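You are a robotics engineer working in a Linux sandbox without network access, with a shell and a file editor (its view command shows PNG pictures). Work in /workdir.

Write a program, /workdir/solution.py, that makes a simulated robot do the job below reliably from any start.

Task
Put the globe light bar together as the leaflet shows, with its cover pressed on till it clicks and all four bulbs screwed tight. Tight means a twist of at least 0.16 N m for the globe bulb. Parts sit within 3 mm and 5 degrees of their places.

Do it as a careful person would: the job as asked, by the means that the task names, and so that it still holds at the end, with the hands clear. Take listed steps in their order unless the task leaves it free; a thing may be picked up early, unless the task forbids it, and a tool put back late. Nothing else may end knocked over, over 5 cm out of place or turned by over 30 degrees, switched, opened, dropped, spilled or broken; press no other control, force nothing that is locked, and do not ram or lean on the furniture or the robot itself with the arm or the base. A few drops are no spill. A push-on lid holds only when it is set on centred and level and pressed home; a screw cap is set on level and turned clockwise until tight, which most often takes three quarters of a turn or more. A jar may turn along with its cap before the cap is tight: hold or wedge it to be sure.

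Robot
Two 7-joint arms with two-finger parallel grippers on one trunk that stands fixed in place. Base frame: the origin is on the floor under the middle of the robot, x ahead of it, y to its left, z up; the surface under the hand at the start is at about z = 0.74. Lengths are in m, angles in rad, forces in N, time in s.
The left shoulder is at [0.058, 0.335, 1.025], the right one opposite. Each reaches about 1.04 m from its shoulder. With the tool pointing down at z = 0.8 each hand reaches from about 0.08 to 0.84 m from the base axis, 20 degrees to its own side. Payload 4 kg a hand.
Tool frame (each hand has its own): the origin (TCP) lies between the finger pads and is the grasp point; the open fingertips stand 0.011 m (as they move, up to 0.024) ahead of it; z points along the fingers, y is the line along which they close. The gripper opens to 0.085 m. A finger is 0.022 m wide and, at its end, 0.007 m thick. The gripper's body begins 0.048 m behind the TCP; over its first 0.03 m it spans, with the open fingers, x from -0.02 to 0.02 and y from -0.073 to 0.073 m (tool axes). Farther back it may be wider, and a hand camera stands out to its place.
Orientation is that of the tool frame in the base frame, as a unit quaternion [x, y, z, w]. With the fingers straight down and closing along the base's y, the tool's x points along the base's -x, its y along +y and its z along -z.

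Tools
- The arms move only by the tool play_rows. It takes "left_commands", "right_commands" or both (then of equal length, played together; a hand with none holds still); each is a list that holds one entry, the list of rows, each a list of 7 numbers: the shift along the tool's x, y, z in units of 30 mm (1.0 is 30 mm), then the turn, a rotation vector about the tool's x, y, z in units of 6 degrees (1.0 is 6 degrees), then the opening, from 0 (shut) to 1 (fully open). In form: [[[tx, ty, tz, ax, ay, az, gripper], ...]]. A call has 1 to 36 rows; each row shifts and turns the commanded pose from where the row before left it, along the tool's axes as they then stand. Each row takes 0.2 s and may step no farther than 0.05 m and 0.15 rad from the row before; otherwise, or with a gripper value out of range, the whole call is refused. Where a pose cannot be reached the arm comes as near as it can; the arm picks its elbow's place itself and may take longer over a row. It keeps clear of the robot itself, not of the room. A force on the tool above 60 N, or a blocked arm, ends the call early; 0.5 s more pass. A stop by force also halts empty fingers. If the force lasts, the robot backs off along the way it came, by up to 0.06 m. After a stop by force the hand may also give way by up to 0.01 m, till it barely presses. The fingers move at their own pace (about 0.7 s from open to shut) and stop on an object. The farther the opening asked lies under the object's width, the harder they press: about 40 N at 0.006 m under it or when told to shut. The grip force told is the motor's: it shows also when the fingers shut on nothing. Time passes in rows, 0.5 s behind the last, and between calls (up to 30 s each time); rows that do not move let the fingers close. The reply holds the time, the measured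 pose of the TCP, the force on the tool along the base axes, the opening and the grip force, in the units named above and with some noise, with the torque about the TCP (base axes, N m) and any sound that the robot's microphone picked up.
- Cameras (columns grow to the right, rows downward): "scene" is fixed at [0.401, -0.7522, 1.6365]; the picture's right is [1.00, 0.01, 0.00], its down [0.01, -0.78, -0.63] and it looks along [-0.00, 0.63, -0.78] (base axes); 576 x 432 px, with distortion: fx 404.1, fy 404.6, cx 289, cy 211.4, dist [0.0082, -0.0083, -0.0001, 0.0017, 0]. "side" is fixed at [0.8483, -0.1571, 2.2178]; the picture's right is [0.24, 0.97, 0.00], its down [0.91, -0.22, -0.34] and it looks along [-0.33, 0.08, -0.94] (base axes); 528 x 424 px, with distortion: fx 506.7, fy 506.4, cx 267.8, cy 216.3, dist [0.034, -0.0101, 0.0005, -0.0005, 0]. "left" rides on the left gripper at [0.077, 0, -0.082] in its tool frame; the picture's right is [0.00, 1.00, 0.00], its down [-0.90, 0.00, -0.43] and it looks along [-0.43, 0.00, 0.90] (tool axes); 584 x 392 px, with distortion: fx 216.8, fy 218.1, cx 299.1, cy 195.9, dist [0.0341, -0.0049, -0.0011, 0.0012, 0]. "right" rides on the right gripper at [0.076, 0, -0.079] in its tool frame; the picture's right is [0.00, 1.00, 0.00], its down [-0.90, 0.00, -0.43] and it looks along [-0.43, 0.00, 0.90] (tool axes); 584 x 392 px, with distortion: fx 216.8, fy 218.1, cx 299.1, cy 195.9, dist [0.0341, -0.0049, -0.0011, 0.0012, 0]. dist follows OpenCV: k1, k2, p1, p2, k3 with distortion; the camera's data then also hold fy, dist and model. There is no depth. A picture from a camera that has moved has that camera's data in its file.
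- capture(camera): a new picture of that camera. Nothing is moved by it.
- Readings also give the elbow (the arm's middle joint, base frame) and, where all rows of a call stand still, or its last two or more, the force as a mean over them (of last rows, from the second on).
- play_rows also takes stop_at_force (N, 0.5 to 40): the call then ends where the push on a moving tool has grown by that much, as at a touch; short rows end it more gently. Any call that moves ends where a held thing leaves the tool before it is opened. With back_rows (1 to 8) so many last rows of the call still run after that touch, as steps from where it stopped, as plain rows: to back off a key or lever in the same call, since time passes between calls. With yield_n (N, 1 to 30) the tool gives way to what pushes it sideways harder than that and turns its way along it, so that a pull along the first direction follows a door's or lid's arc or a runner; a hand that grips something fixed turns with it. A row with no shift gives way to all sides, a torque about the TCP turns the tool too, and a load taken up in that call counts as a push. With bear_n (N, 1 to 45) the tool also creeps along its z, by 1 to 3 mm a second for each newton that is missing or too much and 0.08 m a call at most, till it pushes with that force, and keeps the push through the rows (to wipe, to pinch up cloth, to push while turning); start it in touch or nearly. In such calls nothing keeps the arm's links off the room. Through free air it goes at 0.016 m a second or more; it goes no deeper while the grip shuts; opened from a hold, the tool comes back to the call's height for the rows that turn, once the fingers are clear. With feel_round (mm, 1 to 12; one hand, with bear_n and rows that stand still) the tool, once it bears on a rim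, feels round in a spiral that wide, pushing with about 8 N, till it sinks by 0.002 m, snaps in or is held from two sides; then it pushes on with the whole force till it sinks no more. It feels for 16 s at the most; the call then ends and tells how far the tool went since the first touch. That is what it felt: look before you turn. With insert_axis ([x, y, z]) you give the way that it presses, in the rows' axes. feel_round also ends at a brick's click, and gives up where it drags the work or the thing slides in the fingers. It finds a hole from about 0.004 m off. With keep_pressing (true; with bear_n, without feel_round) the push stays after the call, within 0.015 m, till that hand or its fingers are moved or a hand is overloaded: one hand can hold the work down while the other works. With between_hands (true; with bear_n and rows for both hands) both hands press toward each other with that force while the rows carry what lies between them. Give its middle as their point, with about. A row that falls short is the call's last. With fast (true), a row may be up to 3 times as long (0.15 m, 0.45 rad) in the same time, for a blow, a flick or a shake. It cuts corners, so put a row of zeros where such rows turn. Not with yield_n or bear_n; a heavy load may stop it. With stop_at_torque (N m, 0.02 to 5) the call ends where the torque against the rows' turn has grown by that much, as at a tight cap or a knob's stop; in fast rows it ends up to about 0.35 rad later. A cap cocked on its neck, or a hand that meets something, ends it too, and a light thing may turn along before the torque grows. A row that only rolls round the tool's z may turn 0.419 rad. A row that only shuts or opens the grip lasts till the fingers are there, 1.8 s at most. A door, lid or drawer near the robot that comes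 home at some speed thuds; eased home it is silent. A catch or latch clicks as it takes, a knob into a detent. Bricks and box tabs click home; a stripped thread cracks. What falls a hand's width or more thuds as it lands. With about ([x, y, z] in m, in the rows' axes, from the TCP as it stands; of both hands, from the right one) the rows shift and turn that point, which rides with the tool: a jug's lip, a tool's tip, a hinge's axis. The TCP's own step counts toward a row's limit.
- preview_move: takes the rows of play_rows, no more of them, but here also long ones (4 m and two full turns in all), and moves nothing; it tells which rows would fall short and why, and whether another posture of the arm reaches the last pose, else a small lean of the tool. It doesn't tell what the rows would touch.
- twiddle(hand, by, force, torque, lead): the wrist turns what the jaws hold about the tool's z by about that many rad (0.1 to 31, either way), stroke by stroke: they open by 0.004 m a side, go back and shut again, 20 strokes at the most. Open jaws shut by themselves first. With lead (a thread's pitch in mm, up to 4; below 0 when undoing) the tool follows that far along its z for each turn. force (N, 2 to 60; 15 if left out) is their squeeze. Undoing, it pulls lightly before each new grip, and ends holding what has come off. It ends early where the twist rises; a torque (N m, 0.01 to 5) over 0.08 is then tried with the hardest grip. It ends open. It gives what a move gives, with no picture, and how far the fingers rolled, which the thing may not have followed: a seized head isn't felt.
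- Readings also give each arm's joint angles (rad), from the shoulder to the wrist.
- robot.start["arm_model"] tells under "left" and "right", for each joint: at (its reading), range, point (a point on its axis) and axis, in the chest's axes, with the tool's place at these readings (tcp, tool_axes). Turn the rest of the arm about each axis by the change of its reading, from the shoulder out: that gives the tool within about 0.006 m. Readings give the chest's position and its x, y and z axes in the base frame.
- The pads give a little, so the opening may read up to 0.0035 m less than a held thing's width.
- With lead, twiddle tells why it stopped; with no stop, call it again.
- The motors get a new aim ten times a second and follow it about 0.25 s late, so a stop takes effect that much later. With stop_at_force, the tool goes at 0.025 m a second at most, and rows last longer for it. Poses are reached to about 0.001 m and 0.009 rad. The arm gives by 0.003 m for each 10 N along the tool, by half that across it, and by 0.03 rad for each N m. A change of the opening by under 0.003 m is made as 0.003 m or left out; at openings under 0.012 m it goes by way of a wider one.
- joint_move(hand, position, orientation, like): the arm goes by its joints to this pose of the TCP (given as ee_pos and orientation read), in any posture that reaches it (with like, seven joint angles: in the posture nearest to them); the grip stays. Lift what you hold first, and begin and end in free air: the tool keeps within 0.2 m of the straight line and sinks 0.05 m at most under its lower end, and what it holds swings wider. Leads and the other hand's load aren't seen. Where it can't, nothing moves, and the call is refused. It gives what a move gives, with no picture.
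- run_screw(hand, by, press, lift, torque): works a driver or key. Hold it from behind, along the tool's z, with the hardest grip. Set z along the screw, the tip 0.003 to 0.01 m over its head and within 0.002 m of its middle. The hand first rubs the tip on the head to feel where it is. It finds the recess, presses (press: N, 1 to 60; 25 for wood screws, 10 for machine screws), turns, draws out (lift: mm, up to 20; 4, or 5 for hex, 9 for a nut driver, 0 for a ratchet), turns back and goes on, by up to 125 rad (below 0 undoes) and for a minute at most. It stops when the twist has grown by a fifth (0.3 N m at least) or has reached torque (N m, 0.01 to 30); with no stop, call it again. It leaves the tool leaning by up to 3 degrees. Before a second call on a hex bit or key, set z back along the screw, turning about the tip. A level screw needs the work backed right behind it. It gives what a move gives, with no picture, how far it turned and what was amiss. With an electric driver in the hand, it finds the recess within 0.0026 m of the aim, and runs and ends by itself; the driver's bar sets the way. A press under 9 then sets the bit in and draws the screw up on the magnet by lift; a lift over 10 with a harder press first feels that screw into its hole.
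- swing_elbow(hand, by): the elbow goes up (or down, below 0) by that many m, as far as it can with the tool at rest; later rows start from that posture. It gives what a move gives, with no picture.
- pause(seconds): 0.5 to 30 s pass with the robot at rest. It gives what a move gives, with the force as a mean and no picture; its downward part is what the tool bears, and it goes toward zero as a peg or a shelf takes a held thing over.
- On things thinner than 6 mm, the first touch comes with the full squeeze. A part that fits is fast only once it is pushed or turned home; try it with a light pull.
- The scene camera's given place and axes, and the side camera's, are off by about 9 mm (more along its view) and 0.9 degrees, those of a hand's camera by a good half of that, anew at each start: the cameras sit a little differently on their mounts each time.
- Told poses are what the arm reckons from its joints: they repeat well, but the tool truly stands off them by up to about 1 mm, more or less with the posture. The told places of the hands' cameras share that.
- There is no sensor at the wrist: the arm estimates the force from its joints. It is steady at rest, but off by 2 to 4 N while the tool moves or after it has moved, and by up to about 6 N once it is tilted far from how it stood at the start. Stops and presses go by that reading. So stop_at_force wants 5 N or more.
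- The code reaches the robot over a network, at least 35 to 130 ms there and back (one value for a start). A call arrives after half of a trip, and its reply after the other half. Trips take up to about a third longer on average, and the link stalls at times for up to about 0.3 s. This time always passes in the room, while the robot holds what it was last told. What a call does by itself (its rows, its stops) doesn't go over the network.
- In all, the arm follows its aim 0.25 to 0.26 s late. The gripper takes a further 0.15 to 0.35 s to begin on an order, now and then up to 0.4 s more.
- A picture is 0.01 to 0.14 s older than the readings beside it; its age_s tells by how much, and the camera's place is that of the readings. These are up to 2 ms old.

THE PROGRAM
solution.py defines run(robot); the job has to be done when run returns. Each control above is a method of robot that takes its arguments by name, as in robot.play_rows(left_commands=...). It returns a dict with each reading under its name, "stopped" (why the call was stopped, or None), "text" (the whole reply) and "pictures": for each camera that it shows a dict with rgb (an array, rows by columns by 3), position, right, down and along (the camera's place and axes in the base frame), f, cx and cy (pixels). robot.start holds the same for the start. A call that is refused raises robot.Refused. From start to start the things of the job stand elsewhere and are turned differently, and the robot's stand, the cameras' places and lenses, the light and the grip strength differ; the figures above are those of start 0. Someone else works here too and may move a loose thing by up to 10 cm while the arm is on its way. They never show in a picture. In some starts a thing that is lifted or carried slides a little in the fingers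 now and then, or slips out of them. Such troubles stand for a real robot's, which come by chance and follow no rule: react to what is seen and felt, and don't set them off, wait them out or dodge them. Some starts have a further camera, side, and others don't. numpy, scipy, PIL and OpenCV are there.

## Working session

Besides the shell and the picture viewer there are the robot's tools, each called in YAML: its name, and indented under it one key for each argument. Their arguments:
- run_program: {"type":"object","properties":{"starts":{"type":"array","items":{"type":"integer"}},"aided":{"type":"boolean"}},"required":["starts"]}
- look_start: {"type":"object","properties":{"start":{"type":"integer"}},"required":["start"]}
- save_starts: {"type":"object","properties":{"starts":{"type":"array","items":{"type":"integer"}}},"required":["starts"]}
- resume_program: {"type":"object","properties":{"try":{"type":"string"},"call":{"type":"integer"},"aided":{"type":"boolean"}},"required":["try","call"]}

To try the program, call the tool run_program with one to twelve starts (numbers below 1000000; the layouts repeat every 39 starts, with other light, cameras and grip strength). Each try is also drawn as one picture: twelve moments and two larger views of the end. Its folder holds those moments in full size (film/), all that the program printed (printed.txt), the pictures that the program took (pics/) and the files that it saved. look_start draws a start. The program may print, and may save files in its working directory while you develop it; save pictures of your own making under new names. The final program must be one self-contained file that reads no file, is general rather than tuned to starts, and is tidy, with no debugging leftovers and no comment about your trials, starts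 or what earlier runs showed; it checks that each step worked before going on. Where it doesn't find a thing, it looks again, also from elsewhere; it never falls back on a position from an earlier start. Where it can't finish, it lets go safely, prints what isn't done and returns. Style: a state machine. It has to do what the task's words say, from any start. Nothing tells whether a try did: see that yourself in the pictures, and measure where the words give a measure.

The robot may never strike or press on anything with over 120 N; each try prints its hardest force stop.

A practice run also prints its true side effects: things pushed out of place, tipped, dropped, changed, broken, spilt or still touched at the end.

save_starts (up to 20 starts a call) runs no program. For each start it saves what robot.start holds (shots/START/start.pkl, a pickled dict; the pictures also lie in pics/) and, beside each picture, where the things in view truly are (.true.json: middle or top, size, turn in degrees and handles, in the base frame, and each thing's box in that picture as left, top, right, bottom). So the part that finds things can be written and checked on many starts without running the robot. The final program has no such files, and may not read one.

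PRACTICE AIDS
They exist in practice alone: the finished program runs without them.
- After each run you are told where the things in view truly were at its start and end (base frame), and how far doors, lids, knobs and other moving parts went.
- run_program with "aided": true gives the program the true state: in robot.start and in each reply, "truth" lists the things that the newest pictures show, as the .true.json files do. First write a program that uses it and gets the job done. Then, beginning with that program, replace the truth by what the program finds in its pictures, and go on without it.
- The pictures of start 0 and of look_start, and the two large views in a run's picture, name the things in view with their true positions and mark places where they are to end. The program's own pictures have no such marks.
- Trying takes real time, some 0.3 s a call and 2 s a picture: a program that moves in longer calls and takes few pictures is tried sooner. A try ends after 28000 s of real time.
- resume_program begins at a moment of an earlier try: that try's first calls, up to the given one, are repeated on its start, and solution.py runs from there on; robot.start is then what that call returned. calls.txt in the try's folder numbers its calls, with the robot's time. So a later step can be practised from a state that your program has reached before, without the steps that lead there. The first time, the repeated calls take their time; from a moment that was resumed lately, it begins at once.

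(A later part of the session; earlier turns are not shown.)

```bash
cd /workdir && cat src/70_job.py
```

```text
# ------------------------------------------------------------------- the job

TIGHT = 0.30            # N m, well above the 0.16 asked for
# Where a part does not go in, it is tried aside: along the pads, across them, and turned.
NUDGES = np.array([(0, 0, 0), (1, 0, 0), (-1, 0, 0), (0, 0, 0), (0, 1, 0), (0, -1, 0),
                   (2, 0, 1), (-2, 0, -1), (0, 0, 1), (0, 0, -1), (1, -1, 0), (-1, 1, 0)])


class Job:
    """The state machine. Each state is a method that returns the next state.

    locate -> survey -> choose -> reach -> grip -> carry -> insert -> check -> choose ...
    After the cover comes press, after a bulb tighten. A part that is in the way, or out
    of one arm's reach, goes by put_down. A missing part leads to search, a move that was
    stopped to recover. It ends in finish.
    """

    def __init__(self, robot):
        self.robot = robot
        self.sounds = []
        self.arms = [Arm(robot, side, self.sounds) for side in ("right", "left")]
        self.table = None
        self.plan = None
        self.holding = False
        self.searches = 0
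        self.mishaps = 0

    def run(self):
        state = self.locate
        for _ in range(700):
            try:
                state = state()
            except (Hindered, self.robot.Refused) as trouble:
                print(f"{state.__name__}: {trouble}")
                state = self.retry(self.recover)
            if state is None:
                return
        self.finish()

    def retry(self, state):
        self.mishaps += 1
        return state if self.mishaps < 30 else self.finish

    @property
    def clicked(self):
        """The cover snaps as it goes home, and pops if it comes loose again."""
        return self.sounds[-1:] == ["snap"]

    # Moving and looking, for all states.

    def use(self, arm):
        """Make an arm the working one, with the other one out of its way."""
        for other in self.arms:
            if other is not arm:
                self.park(other)
        self.arm = arm
        if arm.bar is not None:
            self.table.bar.frame = arm.bar

    def load_of(self, arm):
        return self.plan if self.holding and arm is self.arm else None

    def park(self, arm):
        """Draw an arm back. A contorted one goes without turning its hand, then by its joints."""
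        if arm.contorted:
            arm.fell_short = False
            facing = facing_of(arm.tool) + arm.bearing(arm.home) - arm.bearing(arm.tool)
            back = aimed(arm.home[:3, 3], -UP, facing)
            arm.play(arm.rows(arm.path(route(self.table, arm, arm.tool, back, self.load_of(arm)))))
            if apart(arm.tool, arm.home) < 0.15:
                arm.go_home_by_joints()
        if apart(arm.tool, arm.home) > 0.02:
            arm.move(*route(self.table, arm, arm.tool, arm.home, self.load_of(arm)))

    def travel(self, goal):
        stops = route(self.table, self.arm, self.arm.tool, goal, self.load_of(self.arm))
        self.arm.move(*stops, step=0.025 if self.holding else 0.04)

    def view_of(self, point, distance, facing=None):
        """Point the working hand at a point and take a picture; None where it cannot."""
        facing = facing_of(self.arm.tool) if facing is None else facing
        facings = facing + 0.3 * np.array([0, 1, -1, 2, -2, 3, -3])
        tool = viewpoint(self.table, self.arm, point, distance, facings)
        if tool is None:
            return None
        try:
            self.travel(tool)
        except Unreachable:
            self.park(self.arm)
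            return None
        return self.arm.look()

    def view_from_aside(self, point, distance, swing):
        """A picture of a point with the hand turned by that much, the way it has room to turn."""
        arm = self.arm
        return self.view_of(point, distance, facing_of(arm.tool) - swing * np.sign(arm.roll(arm.tool)))

    def nearest_arm(self, point):
        arms = [arm for arm in self.arms if arm.mount is not None]
        return min(arms, key=lambda arm: np.linalg.norm(arm.shoulder - point))

    def expect_load(self):
        if not self.arm.holds(self.plan.width):
            raise Hindered(f"the {self.plan.part.kind} is not in the fingers as it was")

    def look_at_load(self):
        """Take a picture, and measure how the part sits in the fingers."""
        arm, plan = self.arm, self.plan
        part, view = plan.part, arm.look()
        frame = arm.tool @ inverse(plan.grasp)
        pivot = arm.tool @ pose(UP * KINDS[part.kind].behind)
        spin = {"holder": 0.08, "cover": 0.006, "sleeve": 0.0, "bulb": 0.03}[part.kind]
        firm = fit(part.kind, frame, [view], (0.001, 0.0007, 0.0004, 0.004, 0.008, spin), pivot=pivot)
        slid = fit(part.kind, frame, [view], (0.004, 0.0007, 0.004, 0.01, 0.08, 1.5 * spin), pivot=pivot)
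        found = slid if slid.quality > max(firm.quality + 0.1, 0.4) else firm
        if found.quality > 0.4:
            plan.grasp = inverse(found.frame) @ arm.tool
        part.frame = arm.tool @ inverse(plan.grasp)
        return view

    def seat_in(self, view, kind, slot):
        """The frame that a part is to take, as this picture shows its place."""
        table = self.table
        if kind in ("holder", "cover"):
            found = fit("bar", table.bar.frame, [view], (0.0012, 0.0012, 0.0005, 0, 0, 0.005),
                        table.things(table.bar))
            change = found.frame @ inverse(table.bar.frame)
        else:
            holder = table.seat("holder", slot)
            found = fit("socket", holder, [view], (0.0012, 0.0012, 0.0002, 0, 0, 0), [self.plan.part])
            change = found.frame @ inverse(holder)
        return (change if found.quality > 0.35 else np.eye(4)) @ table.seat(kind, slot)

    def placing(self, goal):
        """The tool pose that brings the held part to a goal with the least turn."""
        plan, kind = self.plan, self.plan.part.kind
        frame = self.arm.tool @ inverse(plan.grasp)
        rotation = turn_between(frame[:3, 2], goal[:3, 2]) @ frame[:3, :3]
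        if kind in ("holder", "cover") and plan.slot is not None:
            error = yaw_of(goal) - yaw_of(rotation)
            rotation = turn(UP * wrap(error, 2 * np.pi / KINDS[kind].turns)) @ rotation
        return pose(goal[:3, 3], rotation) @ plan.grasp

    def let_go(self):
        self.arm.set_gap(self.plan.width + NARROW + 0.001)
        self.plan.part.frame = self.arm.tool @ inverse(self.plan.grasp)
        self.holding = False
        self.arm.move(pulled_in(self.arm, raised(self.arm.tool, HOVER)), step=0.025)

    # The states.

    def locate(self):
        """Find the bar and the leaflet, if need be with the hands drawn back."""
        pictures = self.robot.start["pictures"]
        for rise in (0.05, 0.05, None):
            arms = {arm.side: arm for arm in self.arms}
            views = [View(picture, tool=arms[name].tool if name in arms else None)
                     for name, picture in pictures.items()]
            bar, score = find_bar(views, (0.5, 0), 0.6, np.arange(0, 2 * np.pi, 0.04))
            if score > 0.4:
                leaflet, _ = find_leaflet(views, bar)
                leaflet = fit("leaflet", leaflet, views, (0.015, 0.008, 0, 0, 0, 0.03)).frame
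                self.table = Table(bar, leaflet)
                for view in views:
                    self.table.map_mat(view)
                return self.survey
            if rise:
                for arm in self.arms:
                    arm.move(shifted(arm.tool, (-0.04, 0.06 * arm.sign, rise)))
                pictures = {name: self.robot.capture(camera=name)["pictures"][name] for name in pictures}
        return self.finish

    def survey(self):
        """Calibrate each hand's camera on the bar, and look over its half of the table."""
        table, seen = self.table, []
        for arm in self.arms:
            side = np.sign(local(table.axes, arm.shoulder)[0])
            point = apply(table.axes, (0.08 * side, 0, BAR_TOP))
            if np.linalg.norm(point - arm.shoulder) > 0.85:
                continue
            self.use(arm)
            toward = np.arctan2(*(point - arm.shoulder)[1::-1]) - 0.2 * arm.sign
            rolls = np.sign(arm.roll(arm.tool)) * np.array([2.4, 1.4, 0.2, -0.9, -2.2])
            views = [self.view_of(point + along * side * table.axes[:3, 0], distance, toward + roll)
                     for roll, distance, along in zip(rolls, (0.2, 0.11, 0.18, 0.11, 0.15),
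                                                      (0, 0.07, -0.13, -0.13, 0.07))]
            views = [view for view in views if view is not None]
            result = calibrate(views, table.bar.frame)
            if result is None:
                continue
            arm.mount, arm.bar = result
            table.bar.frame = arm.bar
            for view in views:
                view.remount(arm.mount)
            for u, v, facing in ((0.3, 0.12, side), (0.3, -0.05, 2 * side)):
                view = self.view_of(apply(table.axes, (u * side, v, 0)), 0.26,
                                    yaw_of(table.axes) + np.pi / 2 + facing * -np.pi / 2)
                views += [view] if view else []
            seen += views
        if not seen:
            return self.retry(self.survey)
        leaflet = fit("leaflet", table.leaflet.frame, seen, (0.008, 0.008, 0, 0, 0, 0.02))
        table.leaflet.frame = leaflet.frame
        table.find_cover(seen, table.bar.point, 0.4)
        for view in seen:
            table.scan(view)
        return self.choose

    def next_kind(self):
        return next((kind for kind in KINDS if self.table.open_slots(kind)), None)

    def choose(self):
        """Pick the next thing to do, in the leaflet's order."""
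        table, kind = self.table, self.next_kind()
        if not self.clicked and any(cover.failures < 3 for cover in table.mounted("cover")):
            return self.press
        if any(not bulb.tight and bulb.failures < 3 for bulb in table.mounted("bulb")):
            return self.tighten
        if kind is None:
            return self.finish
        if self.arm.contorted:
            self.park(self.arm)
        arms = [arm for arm in self.arms if arm.mount is not None]
        for table.slack in (0.0, 0.003):
            for plan in itertools.chain.from_iterable(self.options(kind, arms)):
                self.use(plan.arm)
                if self.feasible(plan):
                    self.plan = plan
                    return self.reach
        return self.search

    def options(self, kind, arms):
        """Lists of plans, the most useful first."""
        table = self.table
        for part in table.loose() if kind in ("holder", "cover") else ():
            if part.kind in ("sleeve", "bulb") and part.failures < 6 and in_the_way(table, arms, part):
                yield relay_plans(table, arms, part)
        pairs = sorted(itertools.product(table.loose(kind), arms), key=lambda pair: (
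            np.linalg.norm(pair[0].point - pair[1].shoulder) + 0.2 * (pair[0].failures + pair[0].toppled)
            + 0.15 * (pair[1] is not self.arm) + 3 * min(table.bar.distance(pair[0].point), 0.08)))
        pairs = [(part, arm) for part, arm in pairs if part.failures < 6]
        for part, arm in pairs:
            yield mounting_plans(table, arm, part)
        for part in {part: None for part, _ in pairs if kind != "cover"}:
            yield relay_plans(table, arms, part)
        for part, arm in pairs:
            others = [other for other in table.loose() if other is not part and other.kind != "cover"]
            for plan in mounting_plans(table, arm, part, others)[:1]:
                for other in others:
                    if any(crowding(table, tool, plan.width, [other])[0] == np.inf
                           for tool in (plan.pick, plan.place)):
                        yield relay_plans(table, arms, other)

    def feasible(self, plan):
        arm = plan.arm
        above_pick, above_place = raised(plan.pick, HOVER), raised(plan.place, HOVER)
        try:
            stops = [*route(self.table, arm, arm.tool, above_pick), plan.pick, above_pick,
                     *route(self.table, arm, above_pick, above_place, plan), plan.place]
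        except Unreachable:
            return False
        return arm.can_follow(arm.path(stops))

    def search(self):
        """Look over the table again, from other places each time."""
        table, kind = self.table, self.next_kind()
        self.searches += 1
        if self.searches > 8:
            return self.finish
        for part in table.loose():
            part.failures /= 2
        spots = [apply(table.axes, (u, v, 0)) for u in (-0.48, -0.24, 0, 0.24, 0.48) for v in (-0.1, 0.16)]
        last = self.arm.tool[:3, 3] * (1, 1, 0) + UP * TABLE
        views, before = [], list(table.parts)
        for spot in [last] + sorted(spots, key=lambda spot: np.linalg.norm(spot - last)):
            self.use(self.nearest_arm(spot))
            view = self.view_of(spot, 0.2, 1.9 * self.searches)
            if view is None:
                continue
            views.append(view)
            table.seek(kind, views, table.bar.point, 0.5)
            if any(part.kind == kind and part not in before for part in table.parts):
                break
        return self.choose

    def reach(self):
        """Go above the part and look again, since it may have been moved."""
        arm, plan, table = self.arm, self.plan, self.table
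        part = plan.part
        arm.opening = plan.width + WIDE
        for height in (HOVER, 0.04):
            planned = plan.pick
            self.travel(raised(planned, height)) if height == HOVER else arm.move(raised(planned, height))
            shaded = part.failures >= 2 and part.kind != "cover"    # it was found here again and again
            if not self.sees(part, arm.look()) and not (shaded and part in table.parts):
                part.failures += 1
                return self.look_round
            shift = inverse(planned) @ plan.pick
            cost, arm.opening = crowding(table, plan.pick, plan.width, table.things(part), 0.001)
            if np.linalg.norm(shift[:3, 3]) > 0.012 or angle_of(shift) > 0.2 or cost == np.inf:
                part.failures += 0.3
                arm.move(raised(planned, HOVER))
                return self.choose
        return self.grip

    def sees(self, part, view):
        """Find the part in a close picture, keeping the planned grasp as it was in the room."""
        before = part.frame
        if part.kind == "cover":
            self.table.scan(view)
            found = fit("cover", before, [view], (0.002, 0.002, 0, 0, 0, 0.01), self.table.things(part))
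            part.frame = found.frame
            return found.quality > 0.45
        kind = part.kind
        part.seen_from = np.inf
        if part not in self.table.scan(view) or part.kind != kind:
            return False
        rotation = turn_between(before[:3, 2], part.frame[:3, 2]) @ before[:3, :3]
        if kind == "holder" and not part.toppled:
            rotation = turn(UP * wrap(yaw_of(part.frame) - yaw_of(rotation), np.pi / 2)) @ rotation
        part.frame = pose(part.point, rotation)
        return True

    def look_round(self):
        """The part is not where it was: look at that spot from higher up, and from two sides."""
        table, part = self.table, self.plan.part
        table.parts = [other for other in table.parts if other is not part]
        before, views = list(table.parts), []
        self.arm.move(pulled_in(self.arm, raised(self.arm.tool, 0.04)))
        self.arm.opening = FULL_GAP
        spot = part.point * (1, 1, 0) + UP * TABLE
        for swing in (0, 1.5):
            view = self.view_from_aside(spot, 0.2, swing)
            if view is not None:
                views.append(view)
                table.seek(part.kind, views, spot, 0.2)
        for found in table.loose(part.kind):
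            if found not in before:
                found.failures = part.failures
        return self.retry(self.choose)

    def grip(self):
        arm, plan = self.arm, self.plan
        arm.move(raised(plan.pick, 0.034))
        if not arm.lower(arm.tool[2, 3] - plan.pick[2, 3]):
            before, opening = arm.tool, arm.opening
            arm.set_gap(plan.width - 0.009)
            if arm.holds(plan.width):
                centred = before @ pose(Y_AXIS * local(before, plan.part.middle)[1])
                plan.grasp = inverse(plan.part.frame) @ centred
                self.holding = True
                return self.carry
            arm.set_gap(opening)
        plan.part.failures += 1
        arm.move(raised(plan.pick, HOVER))
        return self.look_round

    def carry(self):
        arm, plan = self.arm, self.plan
        arm.move(pulled_in(arm, raised(arm.tool, 0.06)), step=0.02)
        self.expect_load()
        self.look_at_load()
        self.travel(raised(plan.place, HOVER))
        return self.put_down if plan.slot is None else self.insert

    def insert(self):
        """Measure part and seat in one picture, lower the part, and feel whether it went in."""
        arm, plan, table = self.arm, self.plan, self.table
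        name = plan.part.kind
        kind, is_cover = KINDS[name], name == "cover"
        ends = np.array([(-0.14, 0, 0), (0.14, 0, 0)]) * is_cover - UP * BULB_TIP * (name == "bulb")
        seat = table.seat(name, plan.slot)
        for attempt, (along, across, turned) in enumerate(NUDGES):
            if attempt % 3 == 0:
                above = pulled_in(arm, raised(self.placing(seat), HOVER))
                aside = [shifted(above, -0.065 * table.axes[:3, 1])] * is_cover
                arm.move(above, *aside, step=0.025)
                self.expect_load()
                seat = self.seat_in(self.look_at_load(), name, plan.slot)
                tool = self.placing(seat)
                if (arm.strain(tool) == np.inf
                        or table.hand_room([tool], arm.gap + NARROW, table.things(plan.part)) < -0.001):
                    break
                arm.move(*[above] * is_cover, raised(tool, kind.entry + 0.02), step=0.025)
            pads = unit(np.cross(tool[:3, 1], UP))
            aim = self.placing(shifted(seat, kind.play * (along * pads + across * np.cross(UP, pads)))
                               @ flat_pose(0, 0, 0, turned * (0.005 if is_cover else 0.025)))
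            arm.settle_at(raised(aim, kind.entry + 0.004), local(plan.grasp, ends))
            arm.lower(kind.entry + 0.011, force=12.0 if is_cover else 8.0, step=0.003)
            self.expect_load()
            if arm.tool[2, 3] - tool[2, 3] < 0.0045:
                self.let_go()
                return self.check
            arm.move(raised(aim, kind.entry + 0.012), step=0.01)
        plan.part.failures += 1
        return self.take_back

    def check(self):
        """See that the part sits where it belongs, if need be from other sides too."""
        plan, table = self.plan, self.table
        part, seat = plan.part, table.seat(plan.part.kind, plan.slot)
        for swing in (None, 1.2, 2.4):
            view = self.arm.look() if swing is None else self.view_from_aside(part.point, 0.13, swing)
            if view is not None and table.shows_seated(view, part.kind, plan.slot, 0.35):
                part.slot, part.frame, part.failures = plan.slot, seat, 0
                table.scan(view)
                self.searches = 0
                return self.choose
        return self.look_round

    def take_back(self):
        """Find a free spot for a part that would not go in, to take it anew."""
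        arm, plan, table = self.arm, self.plan, self.table
        arm.move(pulled_in(arm, raised(arm.tool, 0.04)))
        things, kind = table.things(plan.part), plan.part.kind
        for spot in free_spots(table, plan.part, arm):
            goals = turned_copies(pose(spot), 24)
            if kind == "bulb":
                away, slope = unit(plan.grasp[:3, 2] * (1, 1, 0)), KINDS[kind].slope
                lying = turn_between(away * np.cos(slope) - UP * np.sin(slope), -UP)
                goals = turned_copies(pose(spot + UP * GLOBE, lying), 24)
            for goal in goals[np.argsort(arm.strain(goals @ plan.grasp, HOVER))[:8]]:
                tool = goal @ plan.grasp
                if (arm.strain(tool, HOVER) + crowding(table, tool, plan.width, things)[0] < np.inf
                        and clearance(apply(goal, part_skin(kind)), things).min() > 0.01):
                    plan.goal, plan.slot = goal, None
                    self.travel(raised(plan.place, HOVER))
                    return self.put_down
        return self.finish

    def put_down(self):
        arm, plan = self.arm, self.plan
        self.look_at_load()
        arm.move(raised(self.placing(plan.goal), 0.012), step=0.02)
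        arm.lower(0.016, force=6.0, step=0.002)
        self.let_go()
        plan.part.seen_from = np.inf
        plan.part.failures += 0.7
        self.table.scan(arm.look())
        return self.choose

    def press(self):
        """Press the cover with the shut fingers till it clicks: in its middle, else toward its ends."""
        table = self.table
        cover = table.mounted("cover")[0]
        point = apply(cover.frame, ((0, -0.095, 0.095)[int(cover.failures)], 0, COVER_HEIGHT))
        cover.failures += 1
        self.use(self.nearest_arm(point))
        arm = self.arm
        tool = viewpoint(table, arm, point, 0.08, yaw_of(table.axes) + np.array([np.pi, 0]))
        if tool is None:
            return self.choose
        arm.opening = 0.0
        self.travel(tool)
        touch = tool @ pose(UP * (0.08 - tip_ahead(0.0)))
        arm.move(raised(touch, 0.03))
        arm.lower(0.036, step=0.003)
        too_high = arm.tool[2, 3] - touch[2, 3] > 0.006
        for force in () if too_high else (20, 32, 45):
            if not self.clicked:
                arm.play(arm.rows([arm.tool] * 6), bear_n=force)
        arm.play(arm.rows(arm.path([tool])))
        if self.clicked:
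            cover.failures = 0
        elif too_high and not table.mounted("sleeve"):
            cover.slot, cover.frame = None, raised(cover.frame, 0.006)
        return self.choose

    def tighten(self):
        """Take a bulb that stands in its holder from above, and screw it in till the twist is reached."""
        table = self.table
        bulb = next(bulb for bulb in table.mounted("bulb") if not bulb.tight and bulb.failures < 3)
        bulb.failures += 1
        tools = np.array([aimed(bulb.point + UP * KINDS["bulb"].behind, -UP, facing) for facing in SPINS])
        arm = min((arm for arm in self.arms if arm.mount is not None),
                  key=lambda arm: arm.strain(tools).min() + 2 * (arm is not self.arm))
        self.use(arm)
        tool = tools[np.argmin(arm.strain(tools) + 0.1 * np.abs(arm.roll(tools) - arm.roll(arm.tool)))]
        above = pulled_in(arm, raised(tool, 0.05))
        arm.opening = KINDS["bulb"].width + 0.018
        self.travel(above)
        before = fit("bulb", bulb.frame, [arm.look()], (0.0012, 0.0012, 0.0005, 0, 0, 0))
        if before.quality > 0.4:
            tool = shifted(tool, (before.frame[:3, 3] - bulb.point) * (1, 1, 0))
        arm.settle_at(tool, np.zeros((1, 3)))
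        rolled, reached = 0.0, False
        while not reached and rolled < 30:
            reply = arm.note(self.robot.twiddle(hand=arm.side, by=22 - min(rolled, 18), force=15,
                                                torque=TIGHT, lead=THREAD_PITCH * 1000))
            rolled += max(abs(reply["fingers rolled"]), 2)
            reached = "torque asked" in (reply["stopped"] or "")
        arm.opening = arm.gap
        arm.move(above)
        after = fit("bulb", raised(before.frame, -THREAD_DEPTH / 2), [arm.look()],
                    (0.0003, 0.0003, 0.004, 0, 0, 0))
        sunk = table.seat("bulb", bulb.slot)[2, 3] - after.frame[2, 3]
        bulb.tight = reached and (rolled > 15 or sunk > 0.7 * THREAD_DEPTH)
        bulb.frame = raised(table.seat("bulb", bulb.slot), -np.clip(sunk, 0, THREAD_DEPTH))
        return self.choose

    def recover(self):
        """After a move that went wrong: get clear, and find out where the part is."""
        arm = self.arm
        lost = self.holding and not arm.gripping
        if lost:
            self.holding = False
            self.plan.part.frame = arm.tool @ inverse(self.plan.grasp)
        elif self.plan is not None:
            self.plan.part.failures += 1
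        rise = max(0.0, TABLE + 0.15 - arm.tool[2, 3])
        arm.play(arm.rows(arm.path([pulled_in(arm, raised(arm.tool, rise))], 0.025)))
        if lost:
            return self.look_round
        if self.table is not None and arm.contorted:
            self.park(arm)
        if self.holding:
            return self.take_back
        return self.choose if self.table and self.table.parts else self.locate

    def finish(self):
        """Leave the hands clear, and say what is not done."""
        if self.table is None:
            print("Not done: the light bar was not found.")
            return None
        for arm in self.arms:
            try:
                if self.holding and arm is self.arm:
                    arm.lower(0.25)
                    self.let_go()
                self.park(arm)
            except (Hindered, self.robot.Refused) as trouble:
                print(f"finish: {trouble}")
        missing = [f"{len(self.table.open_slots(kind))} {kind}(s) not mounted"
                   for kind in KINDS if self.table.open_slots(kind)]
        missing += ["the cover has not clicked" for _ in self.table.mounted("cover") if not self.clicked]
        missing += ["a bulb is not tight" for bulb in self.table.mounted("bulb") if not bulb.tight]
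        print("Not done: " + "; ".join(missing) if missing else "Done.")
        return None


def run(robot):
    Job(robot).run()
```

```bash
cd /workdir && cat src/00_head.py src/10_view.py
```

```text
"""Assemble the globe light bar: lampholders, cover, sleeves, bulbs.

The hand cameras are calibrated on the bar's own channel. Every part is found
by fitting an edge model to the pictures, looked at again before it is gripped,
measured in the fingers, and set into its place under a force stop.
Poses are 4 x 4 matrices in the base frame; lengths are in m, angles in rad.
"""
import functools
import itertools
import re
from dataclasses import dataclass

import cv2
import numpy as np
from scipy.optimize import least_squares
from scipy.spatial.transform import Rotation

# ---------------------------------------------------------------- dimensions

TABLE = 0.74
BAR_TOP = 0.020
COVER_HEIGHT = 0.021
HOLDER_HEIGHT = 0.044
FOOT_HEIGHT = 0.016
SLEEVE_HEIGHT = 0.026
GLOBE = 0.025            # radius
BULB_TIP = 0.052         # from the middle of the globe
THREAD_DEPTH = 0.008
THREAD_PITCH = 0.0028
SLOTS = (-0.1425, -0.0475, 0.0475, 0.1425)      # along the bar's x
RACKS = ((-0.325, 0.080), (0.325, 0.080))       # the bar's y points to the back
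EXTENT = {"holder": 0.05, "sleeve": 0.035, "bulb": 0.055, "cover": 0.19,
          "bar": 0.22, "rack": 0.09, "leaflet": 0.39}
FULL_GAP = 0.085


@dataclass(frozen=True)
class Kind:
    count: int
    width: float        # between the pads
    grip: float         # height above its origin at which the pads' middle holds it
    behind: float       # how far the TCP stays behind that point
    seat: float         # height of its origin above the table, once it is in place
    entry: float        # how far above that it can first touch
    turns: int          # in how many turns about its axis it fits
    play: float         # by about how much it may miss its place and still go in
    middle: float       # height of its middle above its origin
    rest: float = 0.0   # height of that middle above the table when it lies on its side
    slope: float = 0.0  # and the angle by which its axis then rises


KINDS = {               # in the leaflet's order
    "holder": Kind(count=4, width=0.027, grip=0.034, behind=0.011, seat=0.004, entry=0.016,
                   turns=4, play=0.0008, middle=0.022, rest=0.0154, slope=-0.089),
    "cover": Kind(count=1, width=0.056, grip=0.016, behind=0.010, seat=0.002, entry=0.027,
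                  turns=2, play=0.0008, middle=0.013),
    "sleeve": Kind(count=4, width=0.036, grip=0.019, behind=0.013, seat=0.023, entry=0.025,
                   turns=24, play=0.0015, middle=0.013, rest=0.018),
    "bulb": Kind(count=4, width=0.050, grip=0.0, behind=0.007, seat=0.0885, entry=0.012,
                 turns=24, play=0.0022, middle=0.0, rest=GLOBE, slope=0.366)}

X_AXIS, Y_AXIS, UP = np.eye(3)


# ------------------------------------------------------------------ geometry

def unit(v):
    return v / (np.linalg.norm(v, axis=-1, keepdims=True) + 1e-12)


def wrap(angle, period=2 * np.pi):
    return (angle + period / 2) % period - period / 2


def turn(vector):
    return Rotation.from_rotvec(vector).as_matrix()


def turn_between(a, b):
    """The smallest rotation that takes the direction a to b."""
    axis = np.cross(a, b)
    return turn(unit(axis) * np.arctan2(np.linalg.norm(axis), a @ b))


def angle_of(rotation):
    return np.arccos(np.clip((np.trace(rotation[:3, :3]) - 1) / 2, -1, 1))


def pose(point=(0, 0, 0), rotation=None):
    matrix = np.eye(4)
    matrix[:3, 3] = point
    if rotation is not None:
        matrix[:3, :3] = rotation
    return matrix


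def flat_pose(x, y, z, yaw):
    return pose((x, y, z), turn(UP * yaw))


def twist(values):
    """The pose for a shift and a rotation vector, given as six numbers."""
    return pose(values[:3], turn(values[3:6]))


def yaw_of(frame):
    return np.arctan2(frame[1, 0], frame[0, 0])


def tilt_of(frame):
    return np.arccos(np.clip(frame[2, 2], -1, 1))


def inverse(frame):
    return pose(-frame[:3, 3] @ frame[:3, :3], frame[:3, :3].T)


def shifted(frame, offset):
    return pose(frame[:3, 3] + offset, frame[:3, :3])


def raised(frame, height):
    return shifted(frame, UP * height)


def apply(frame, points):
    return np.asarray(points) @ frame[:3, :3].T + frame[:3, 3]


def local(frame, points):
    return (np.asarray(points) - frame[:3, 3]) @ frame[:3, :3]


def apart(a, b):
    return np.linalg.norm(a[:3, 3] - b[:3, 3])


def box_distance(points, low, high):
    q = np.maximum(np.array(low) - points, points - np.array(high))
    return np.linalg.norm(np.maximum(q, 0), axis=-1) + np.minimum(q.max(-1), 0)


def rod_distance(points, radius, low, high):
    radial = np.hypot(points[..., 0], points[..., 1]) - radius
    axial = np.maximum(low - points[..., 2], points[..., 2] - high)
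    outside = np.hypot(np.maximum(radial, 0), np.maximum(axial, 0))
    return outside + np.minimum(np.maximum(radial, axial), 0)


def solid_distance(kind, p):
    """Signed distance from points, in a thing's own frame, to its body."""
    if kind == "holder":
        return np.minimum(box_distance(p, (-0.016, -0.016, 0), (0.016, 0.016, FOOT_HEIGHT)),
                          rod_distance(p, 0.0135, 0, HOLDER_HEIGHT))
    if kind == "sleeve":
        return rod_distance(p, 0.018, 0, SLEEVE_HEIGHT)
    if kind == "bulb":
        neck = 0.0085 + 0.45 * np.clip(p[..., 2] + 0.033, 0, 0.014)
        return np.minimum.reduce([np.linalg.norm(p, axis=-1) - GLOBE,
                                  rod_distance(p, neck, -0.033, -0.019),
                                  rod_distance(p, 0.007, -BULB_TIP, 0)])
    if kind == "cover":
        return box_distance(p, (-0.186, -0.028, 0), (0.186, 0.028, COVER_HEIGHT))
    if kind == "bar":
        p = np.concatenate([np.abs(p[..., :2]), p[..., 2:]], -1)
        pockets = box_distance(np.abs(p - (0.095, 0, 0)), (0.0308, -1, 0.004), (0.0642, 0.0167, 1))
        return np.minimum.reduce([
            np.maximum(box_distance(p, (-1, -1, 0), (0.19, 0.0236, BAR_TOP)), -pockets),
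            box_distance(p, (0.187, -1, 0), (0.192, 0.028, 0.029)),
            box_distance(p, (-1, -1, 0), (0.215, 0.013, 0.006))])
    if kind == "rack":
        return np.minimum(box_distance(p, (-0.07, -0.02, 0), (0.07, 0.02, 0.023)),
                          box_distance(p, (-0.084, -0.029, 0), (0.084, 0.029, 0.004)))
    before_sheet = p[..., 2] * 0.47 - p[..., 1] * 0.883
    return np.maximum(box_distance(p, (-0.21, 0, 0), (0.21, 0.193, 0.265)), before_sheet)


@dataclass(eq=False)
class Thing:
    """Its origin is under its middle; for a bulb in its globe, for the leaflet at its front."""
    kind: str
    frame: np.ndarray
    seen_from: float = np.inf       # distance of the best look at it
    slot: int = None                # where it is mounted
    tight: bool = False
    failures: float = 0.0

    @property
    def point(self):
        return self.frame[:3, 3]

    @property
    def middle(self):
        return apply(self.frame, UP * KINDS[self.kind].middle)

    @property
    def toppled(self):
        return self.kind in ("holder", "sleeve") and tilt_of(self.frame) > 0.6

    def distance(self, points):
        return solid_distance(self.kind, local(self.frame, points))


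def lying_frame(kind, spot, azimuth):
    """The frame of a part that lies on its side at a spot, its top toward that azimuth."""
    rotation = turn(UP * azimuth) @ turn(Y_AXIS * (np.pi / 2 - KINDS[kind].slope))
    return pose((*spot[:2], TABLE + KINDS[kind].rest), rotation) @ pose(-UP * KINDS[kind].middle)


def clearance(points, things):
    """For each point, the distance to the nearest of the things."""
    nearest = np.full(np.shape(points)[:-1], 1.0)
    for thing in things:
        near = np.linalg.norm(points - thing.point, axis=-1) < EXTENT[thing.kind] + 0.04
        nearest[near] = np.minimum(nearest[near], thing.distance(points[near]))
    return nearest


def tip_ahead(gap):
    """How far the fingertips stand ahead of the TCP at this opening."""
    return 0.011 + np.sqrt(0.05715 ** 2 - (gap / 2 - 0.0056) ** 2) - 0.04365


def hand_boxes(gap):
    """The hand as boxes (low corner, high corner) in the tool frame, fingers first."""
    half, tip = gap / 2, tip_ahead(gap)
    boxes = []
    for width, inner, outer, back, front in (
            (0.011, half, half + 0.007, tip - 0.016, tip),
            (0.011, half, half + 0.012, tip - 0.038, tip - 0.016),
            (0.0195, half - 0.002, half + 0.027, tip - 0.062, tip - 0.038),
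            (0.0195, 0.0, 0.052 + half / 2, -0.1, min(tip - 0.058, -0.044))):
        boxes.append(((-width, inner, back), (width, outer, front)))
        boxes.append(((-width, -outer, back), (width, -inner, front)))
    return boxes + [((-0.038, -0.038, -0.15), (0.038, 0.038, -0.075)),
                    ((0.035, -0.02, -0.128), (0.102, 0.02, -0.07)),
                    ((-0.062, -0.025, -0.13), (-0.035, 0.025, -0.08)),
                    ((0.035, -0.048, -0.18), (0.08, 0.048, -0.138)),
                    ((-0.046, -0.046, -0.37), (0.046, 0.046, -0.14))]


def corners(low, high):
    return np.array(list(itertools.product(*zip(low, high))))


def skin(low, high, spacing):
    """Points all over the faces of a box."""
    ticks = [np.linspace(a, b, int(np.ceil((b - a) / spacing)) + 1) for a, b in zip(low, high)]
    points = np.array(list(itertools.product(*ticks)))
    return points[((points == low) | (points == high)).any(1)]


@functools.lru_cache(maxsize=None)
def hand_skin(gap):
    """Points on the hand, and the room that each wants beyond what the fingertips need."""
    spacings = (0.008,) * 2 + (0.012,) * 2 + (0.02,) * 2 + (0.03,) * 2 + (0.04,) * 5
    parts = [skin(*box, spacing) for box, spacing in zip(hand_boxes(gap), spacings)]
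    margins = [np.full(len(part), 0.25 * (spacing - 0.008)) for part, spacing in zip(parts, spacings)]
    return np.vstack(parts), np.concatenate(margins)


@functools.lru_cache(maxsize=None)
def part_skin(kind):
    """Points on a part, in its own frame."""
    half = (0.186, 0.028) if kind == "cover" else (0.028, 0.028)
    points = np.mgrid[-half[0]:half[0]:2j * half[0] / 0.004 + 1j,
                      -half[1]:half[1]:15j, -0.052:0.046:0.004].reshape(3, -1).T
    points = points[np.abs(solid_distance(kind, points) + 0.001) < 0.002]
    return points[::max(1, len(points) // 300) | 1]


# ------------------------------------------------------------------ pictures

MAT_COLOUR = np.array([62.0, 86.0, 62.0])


def ramp(values, low, high):
    return np.clip((values - low) / (high - low), 0, 1)


def blur(image, sigma):
    return cv2.GaussianBlur(image, (0, 0), sigma)


def read(image, pixels, interpolation=cv2.INTER_LINEAR):
    """The image's values at an array of (column, row) places; zero outside it."""
    count = np.size(pixels) // 2
    places = np.zeros((count // 512 + 1, 512, 2), np.float32)
    places.reshape(-1, 2)[:count] = np.reshape(pixels, (-1, 2))
    values = cv2.remap(image, places, None, interpolation).reshape(-1, *image.shape[2:])
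    return values[:count].reshape(np.shape(pixels)[:-1] + image.shape[2:])


def colour_gains(image):
    """The factors that give the mat, the greenest wide area, its own colour."""
    pixels = blur(image, 1.5)[::4, ::4].reshape(-1, 3)
    pixels = pixels[(pixels.min(1) > 14) & (pixels.max(1) < 245)]
    if len(pixels) < 100:
        return np.ones(3, np.float32)
    green = np.log(pixels + 4) @ [-0.5, 1, -0.5]
    mat = np.median(pixels[green > np.percentile(green, 93) - 0.12], 0)
    return (MAT_COLOUR / mat).astype(np.float32)


class View:
    """One picture with its camera, and maps of what its colours stand for."""

    def __init__(self, picture, mount=None, tool=None, gap=FULL_GAP):
        axes = np.column_stack([picture["right"], picture["down"], picture["along"]])
        self.told = pose(picture["position"], Rotation.from_matrix(axes).as_matrix())
        self.tool, self.gap = tool, gap
        self.lens = np.array([[picture["f"], 0, picture["cx"]],
                              [0, picture.get("fy", picture["f"]), picture["cy"]], [0, 0, 1]])
        self.dist = np.array(picture.get("dist", np.zeros(5)), float)
        raw = picture["rgb"].astype(np.float32)
        gains = colour_gains(raw)
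        self.image = raw * gains
        red, green, blue = np.log(blur(self.image, 0.7) + 10).transpose(2, 0, 1)
        self.mat = ramp(np.minimum(green - red, green - blue), 0.08, 0.18)
        self.warm = ramp((red + green) / 2 - blue, 0.22, 0.45) * (1 - self.mat)
        self.layers = np.dstack([self.image, 100 * ramp((red + green) / 2 - blue, 0.1, 0.9)])
        self.pale = self.image.min(2) / min(170, 245 * gains.min())
        self.white = ramp(self.pale, 0.4, 0.8) * (1 - self.warm) * (1 - self.mat)
        self.remount(np.eye(4) if mount is None else mount)

    def remount(self, mount):
        """Set how far the camera truly sits from its told place, and mask the own hand."""
        self.frame = self.told @ mount
        self.eye = self.frame[:3, 3]
        self.clear = np.zeros(self.mat.shape, np.float32)
        self.clear[3:-3, 3:-3] = 1
        if self.tool is not None:
            for low, high in hand_boxes(self.gap)[:9]:
                outline = self.project(apply(self.tool, corners(low, high)))
                hull = cv2.convexHull(np.round(outline).astype(np.int32))
                cv2.fillConvexPoly(self.clear, hull, 0)
            self.clear = cv2.erode(self.clear, np.ones((3, 3), np.uint8))

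    def project(self, points, frame=None):
        q = local(self.frame if frame is None else frame, points)
        depth = np.maximum(q[..., 2], 1e-3)
        x, y = np.clip(q[..., 0] / depth, -9, 9), np.clip(q[..., 1] / depth, -9, 9)
        k1, k2, p1, p2, k3 = self.dist
        r2 = np.minimum(x * x + y * y, 4.0)
        radial = 1 + r2 * (k1 + r2 * (k2 + r2 * k3))
        u = x * radial + 2 * p1 * x * y + p2 * (r2 + 2 * x * x)
        v = y * radial + 2 * p2 * x * y + p1 * (r2 + 2 * y * y)
        return np.stack([u, v], -1) * np.diag(self.lens)[:2] + self.lens[:2, 2]

    def value(self, image, points):
        return read(image, self.project(points))

    def shows(self, points, things=()):
        """Which points are in the picture, and hidden neither by the hand nor by these things."""
        shown = self.value(self.clear, points) > 0.99
        steps = 0.0015 * 1.45 ** np.arange(15)
        rays = points[shown][:, None] + steps[:, None] * unit(self.eye - points[shown])[:, None]
        rays[np.linalg.norm(self.eye - points[shown], axis=-1)[:, None] < steps] = self.eye
        shown[shown] = clearance(rays, things).min(-1, initial=1) > -0.0004
        return shown

    def scale(self, point):
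        """Metres per pixel at a point."""
        return np.linalg.norm(point - self.eye) / self.lens[0, 0]
```

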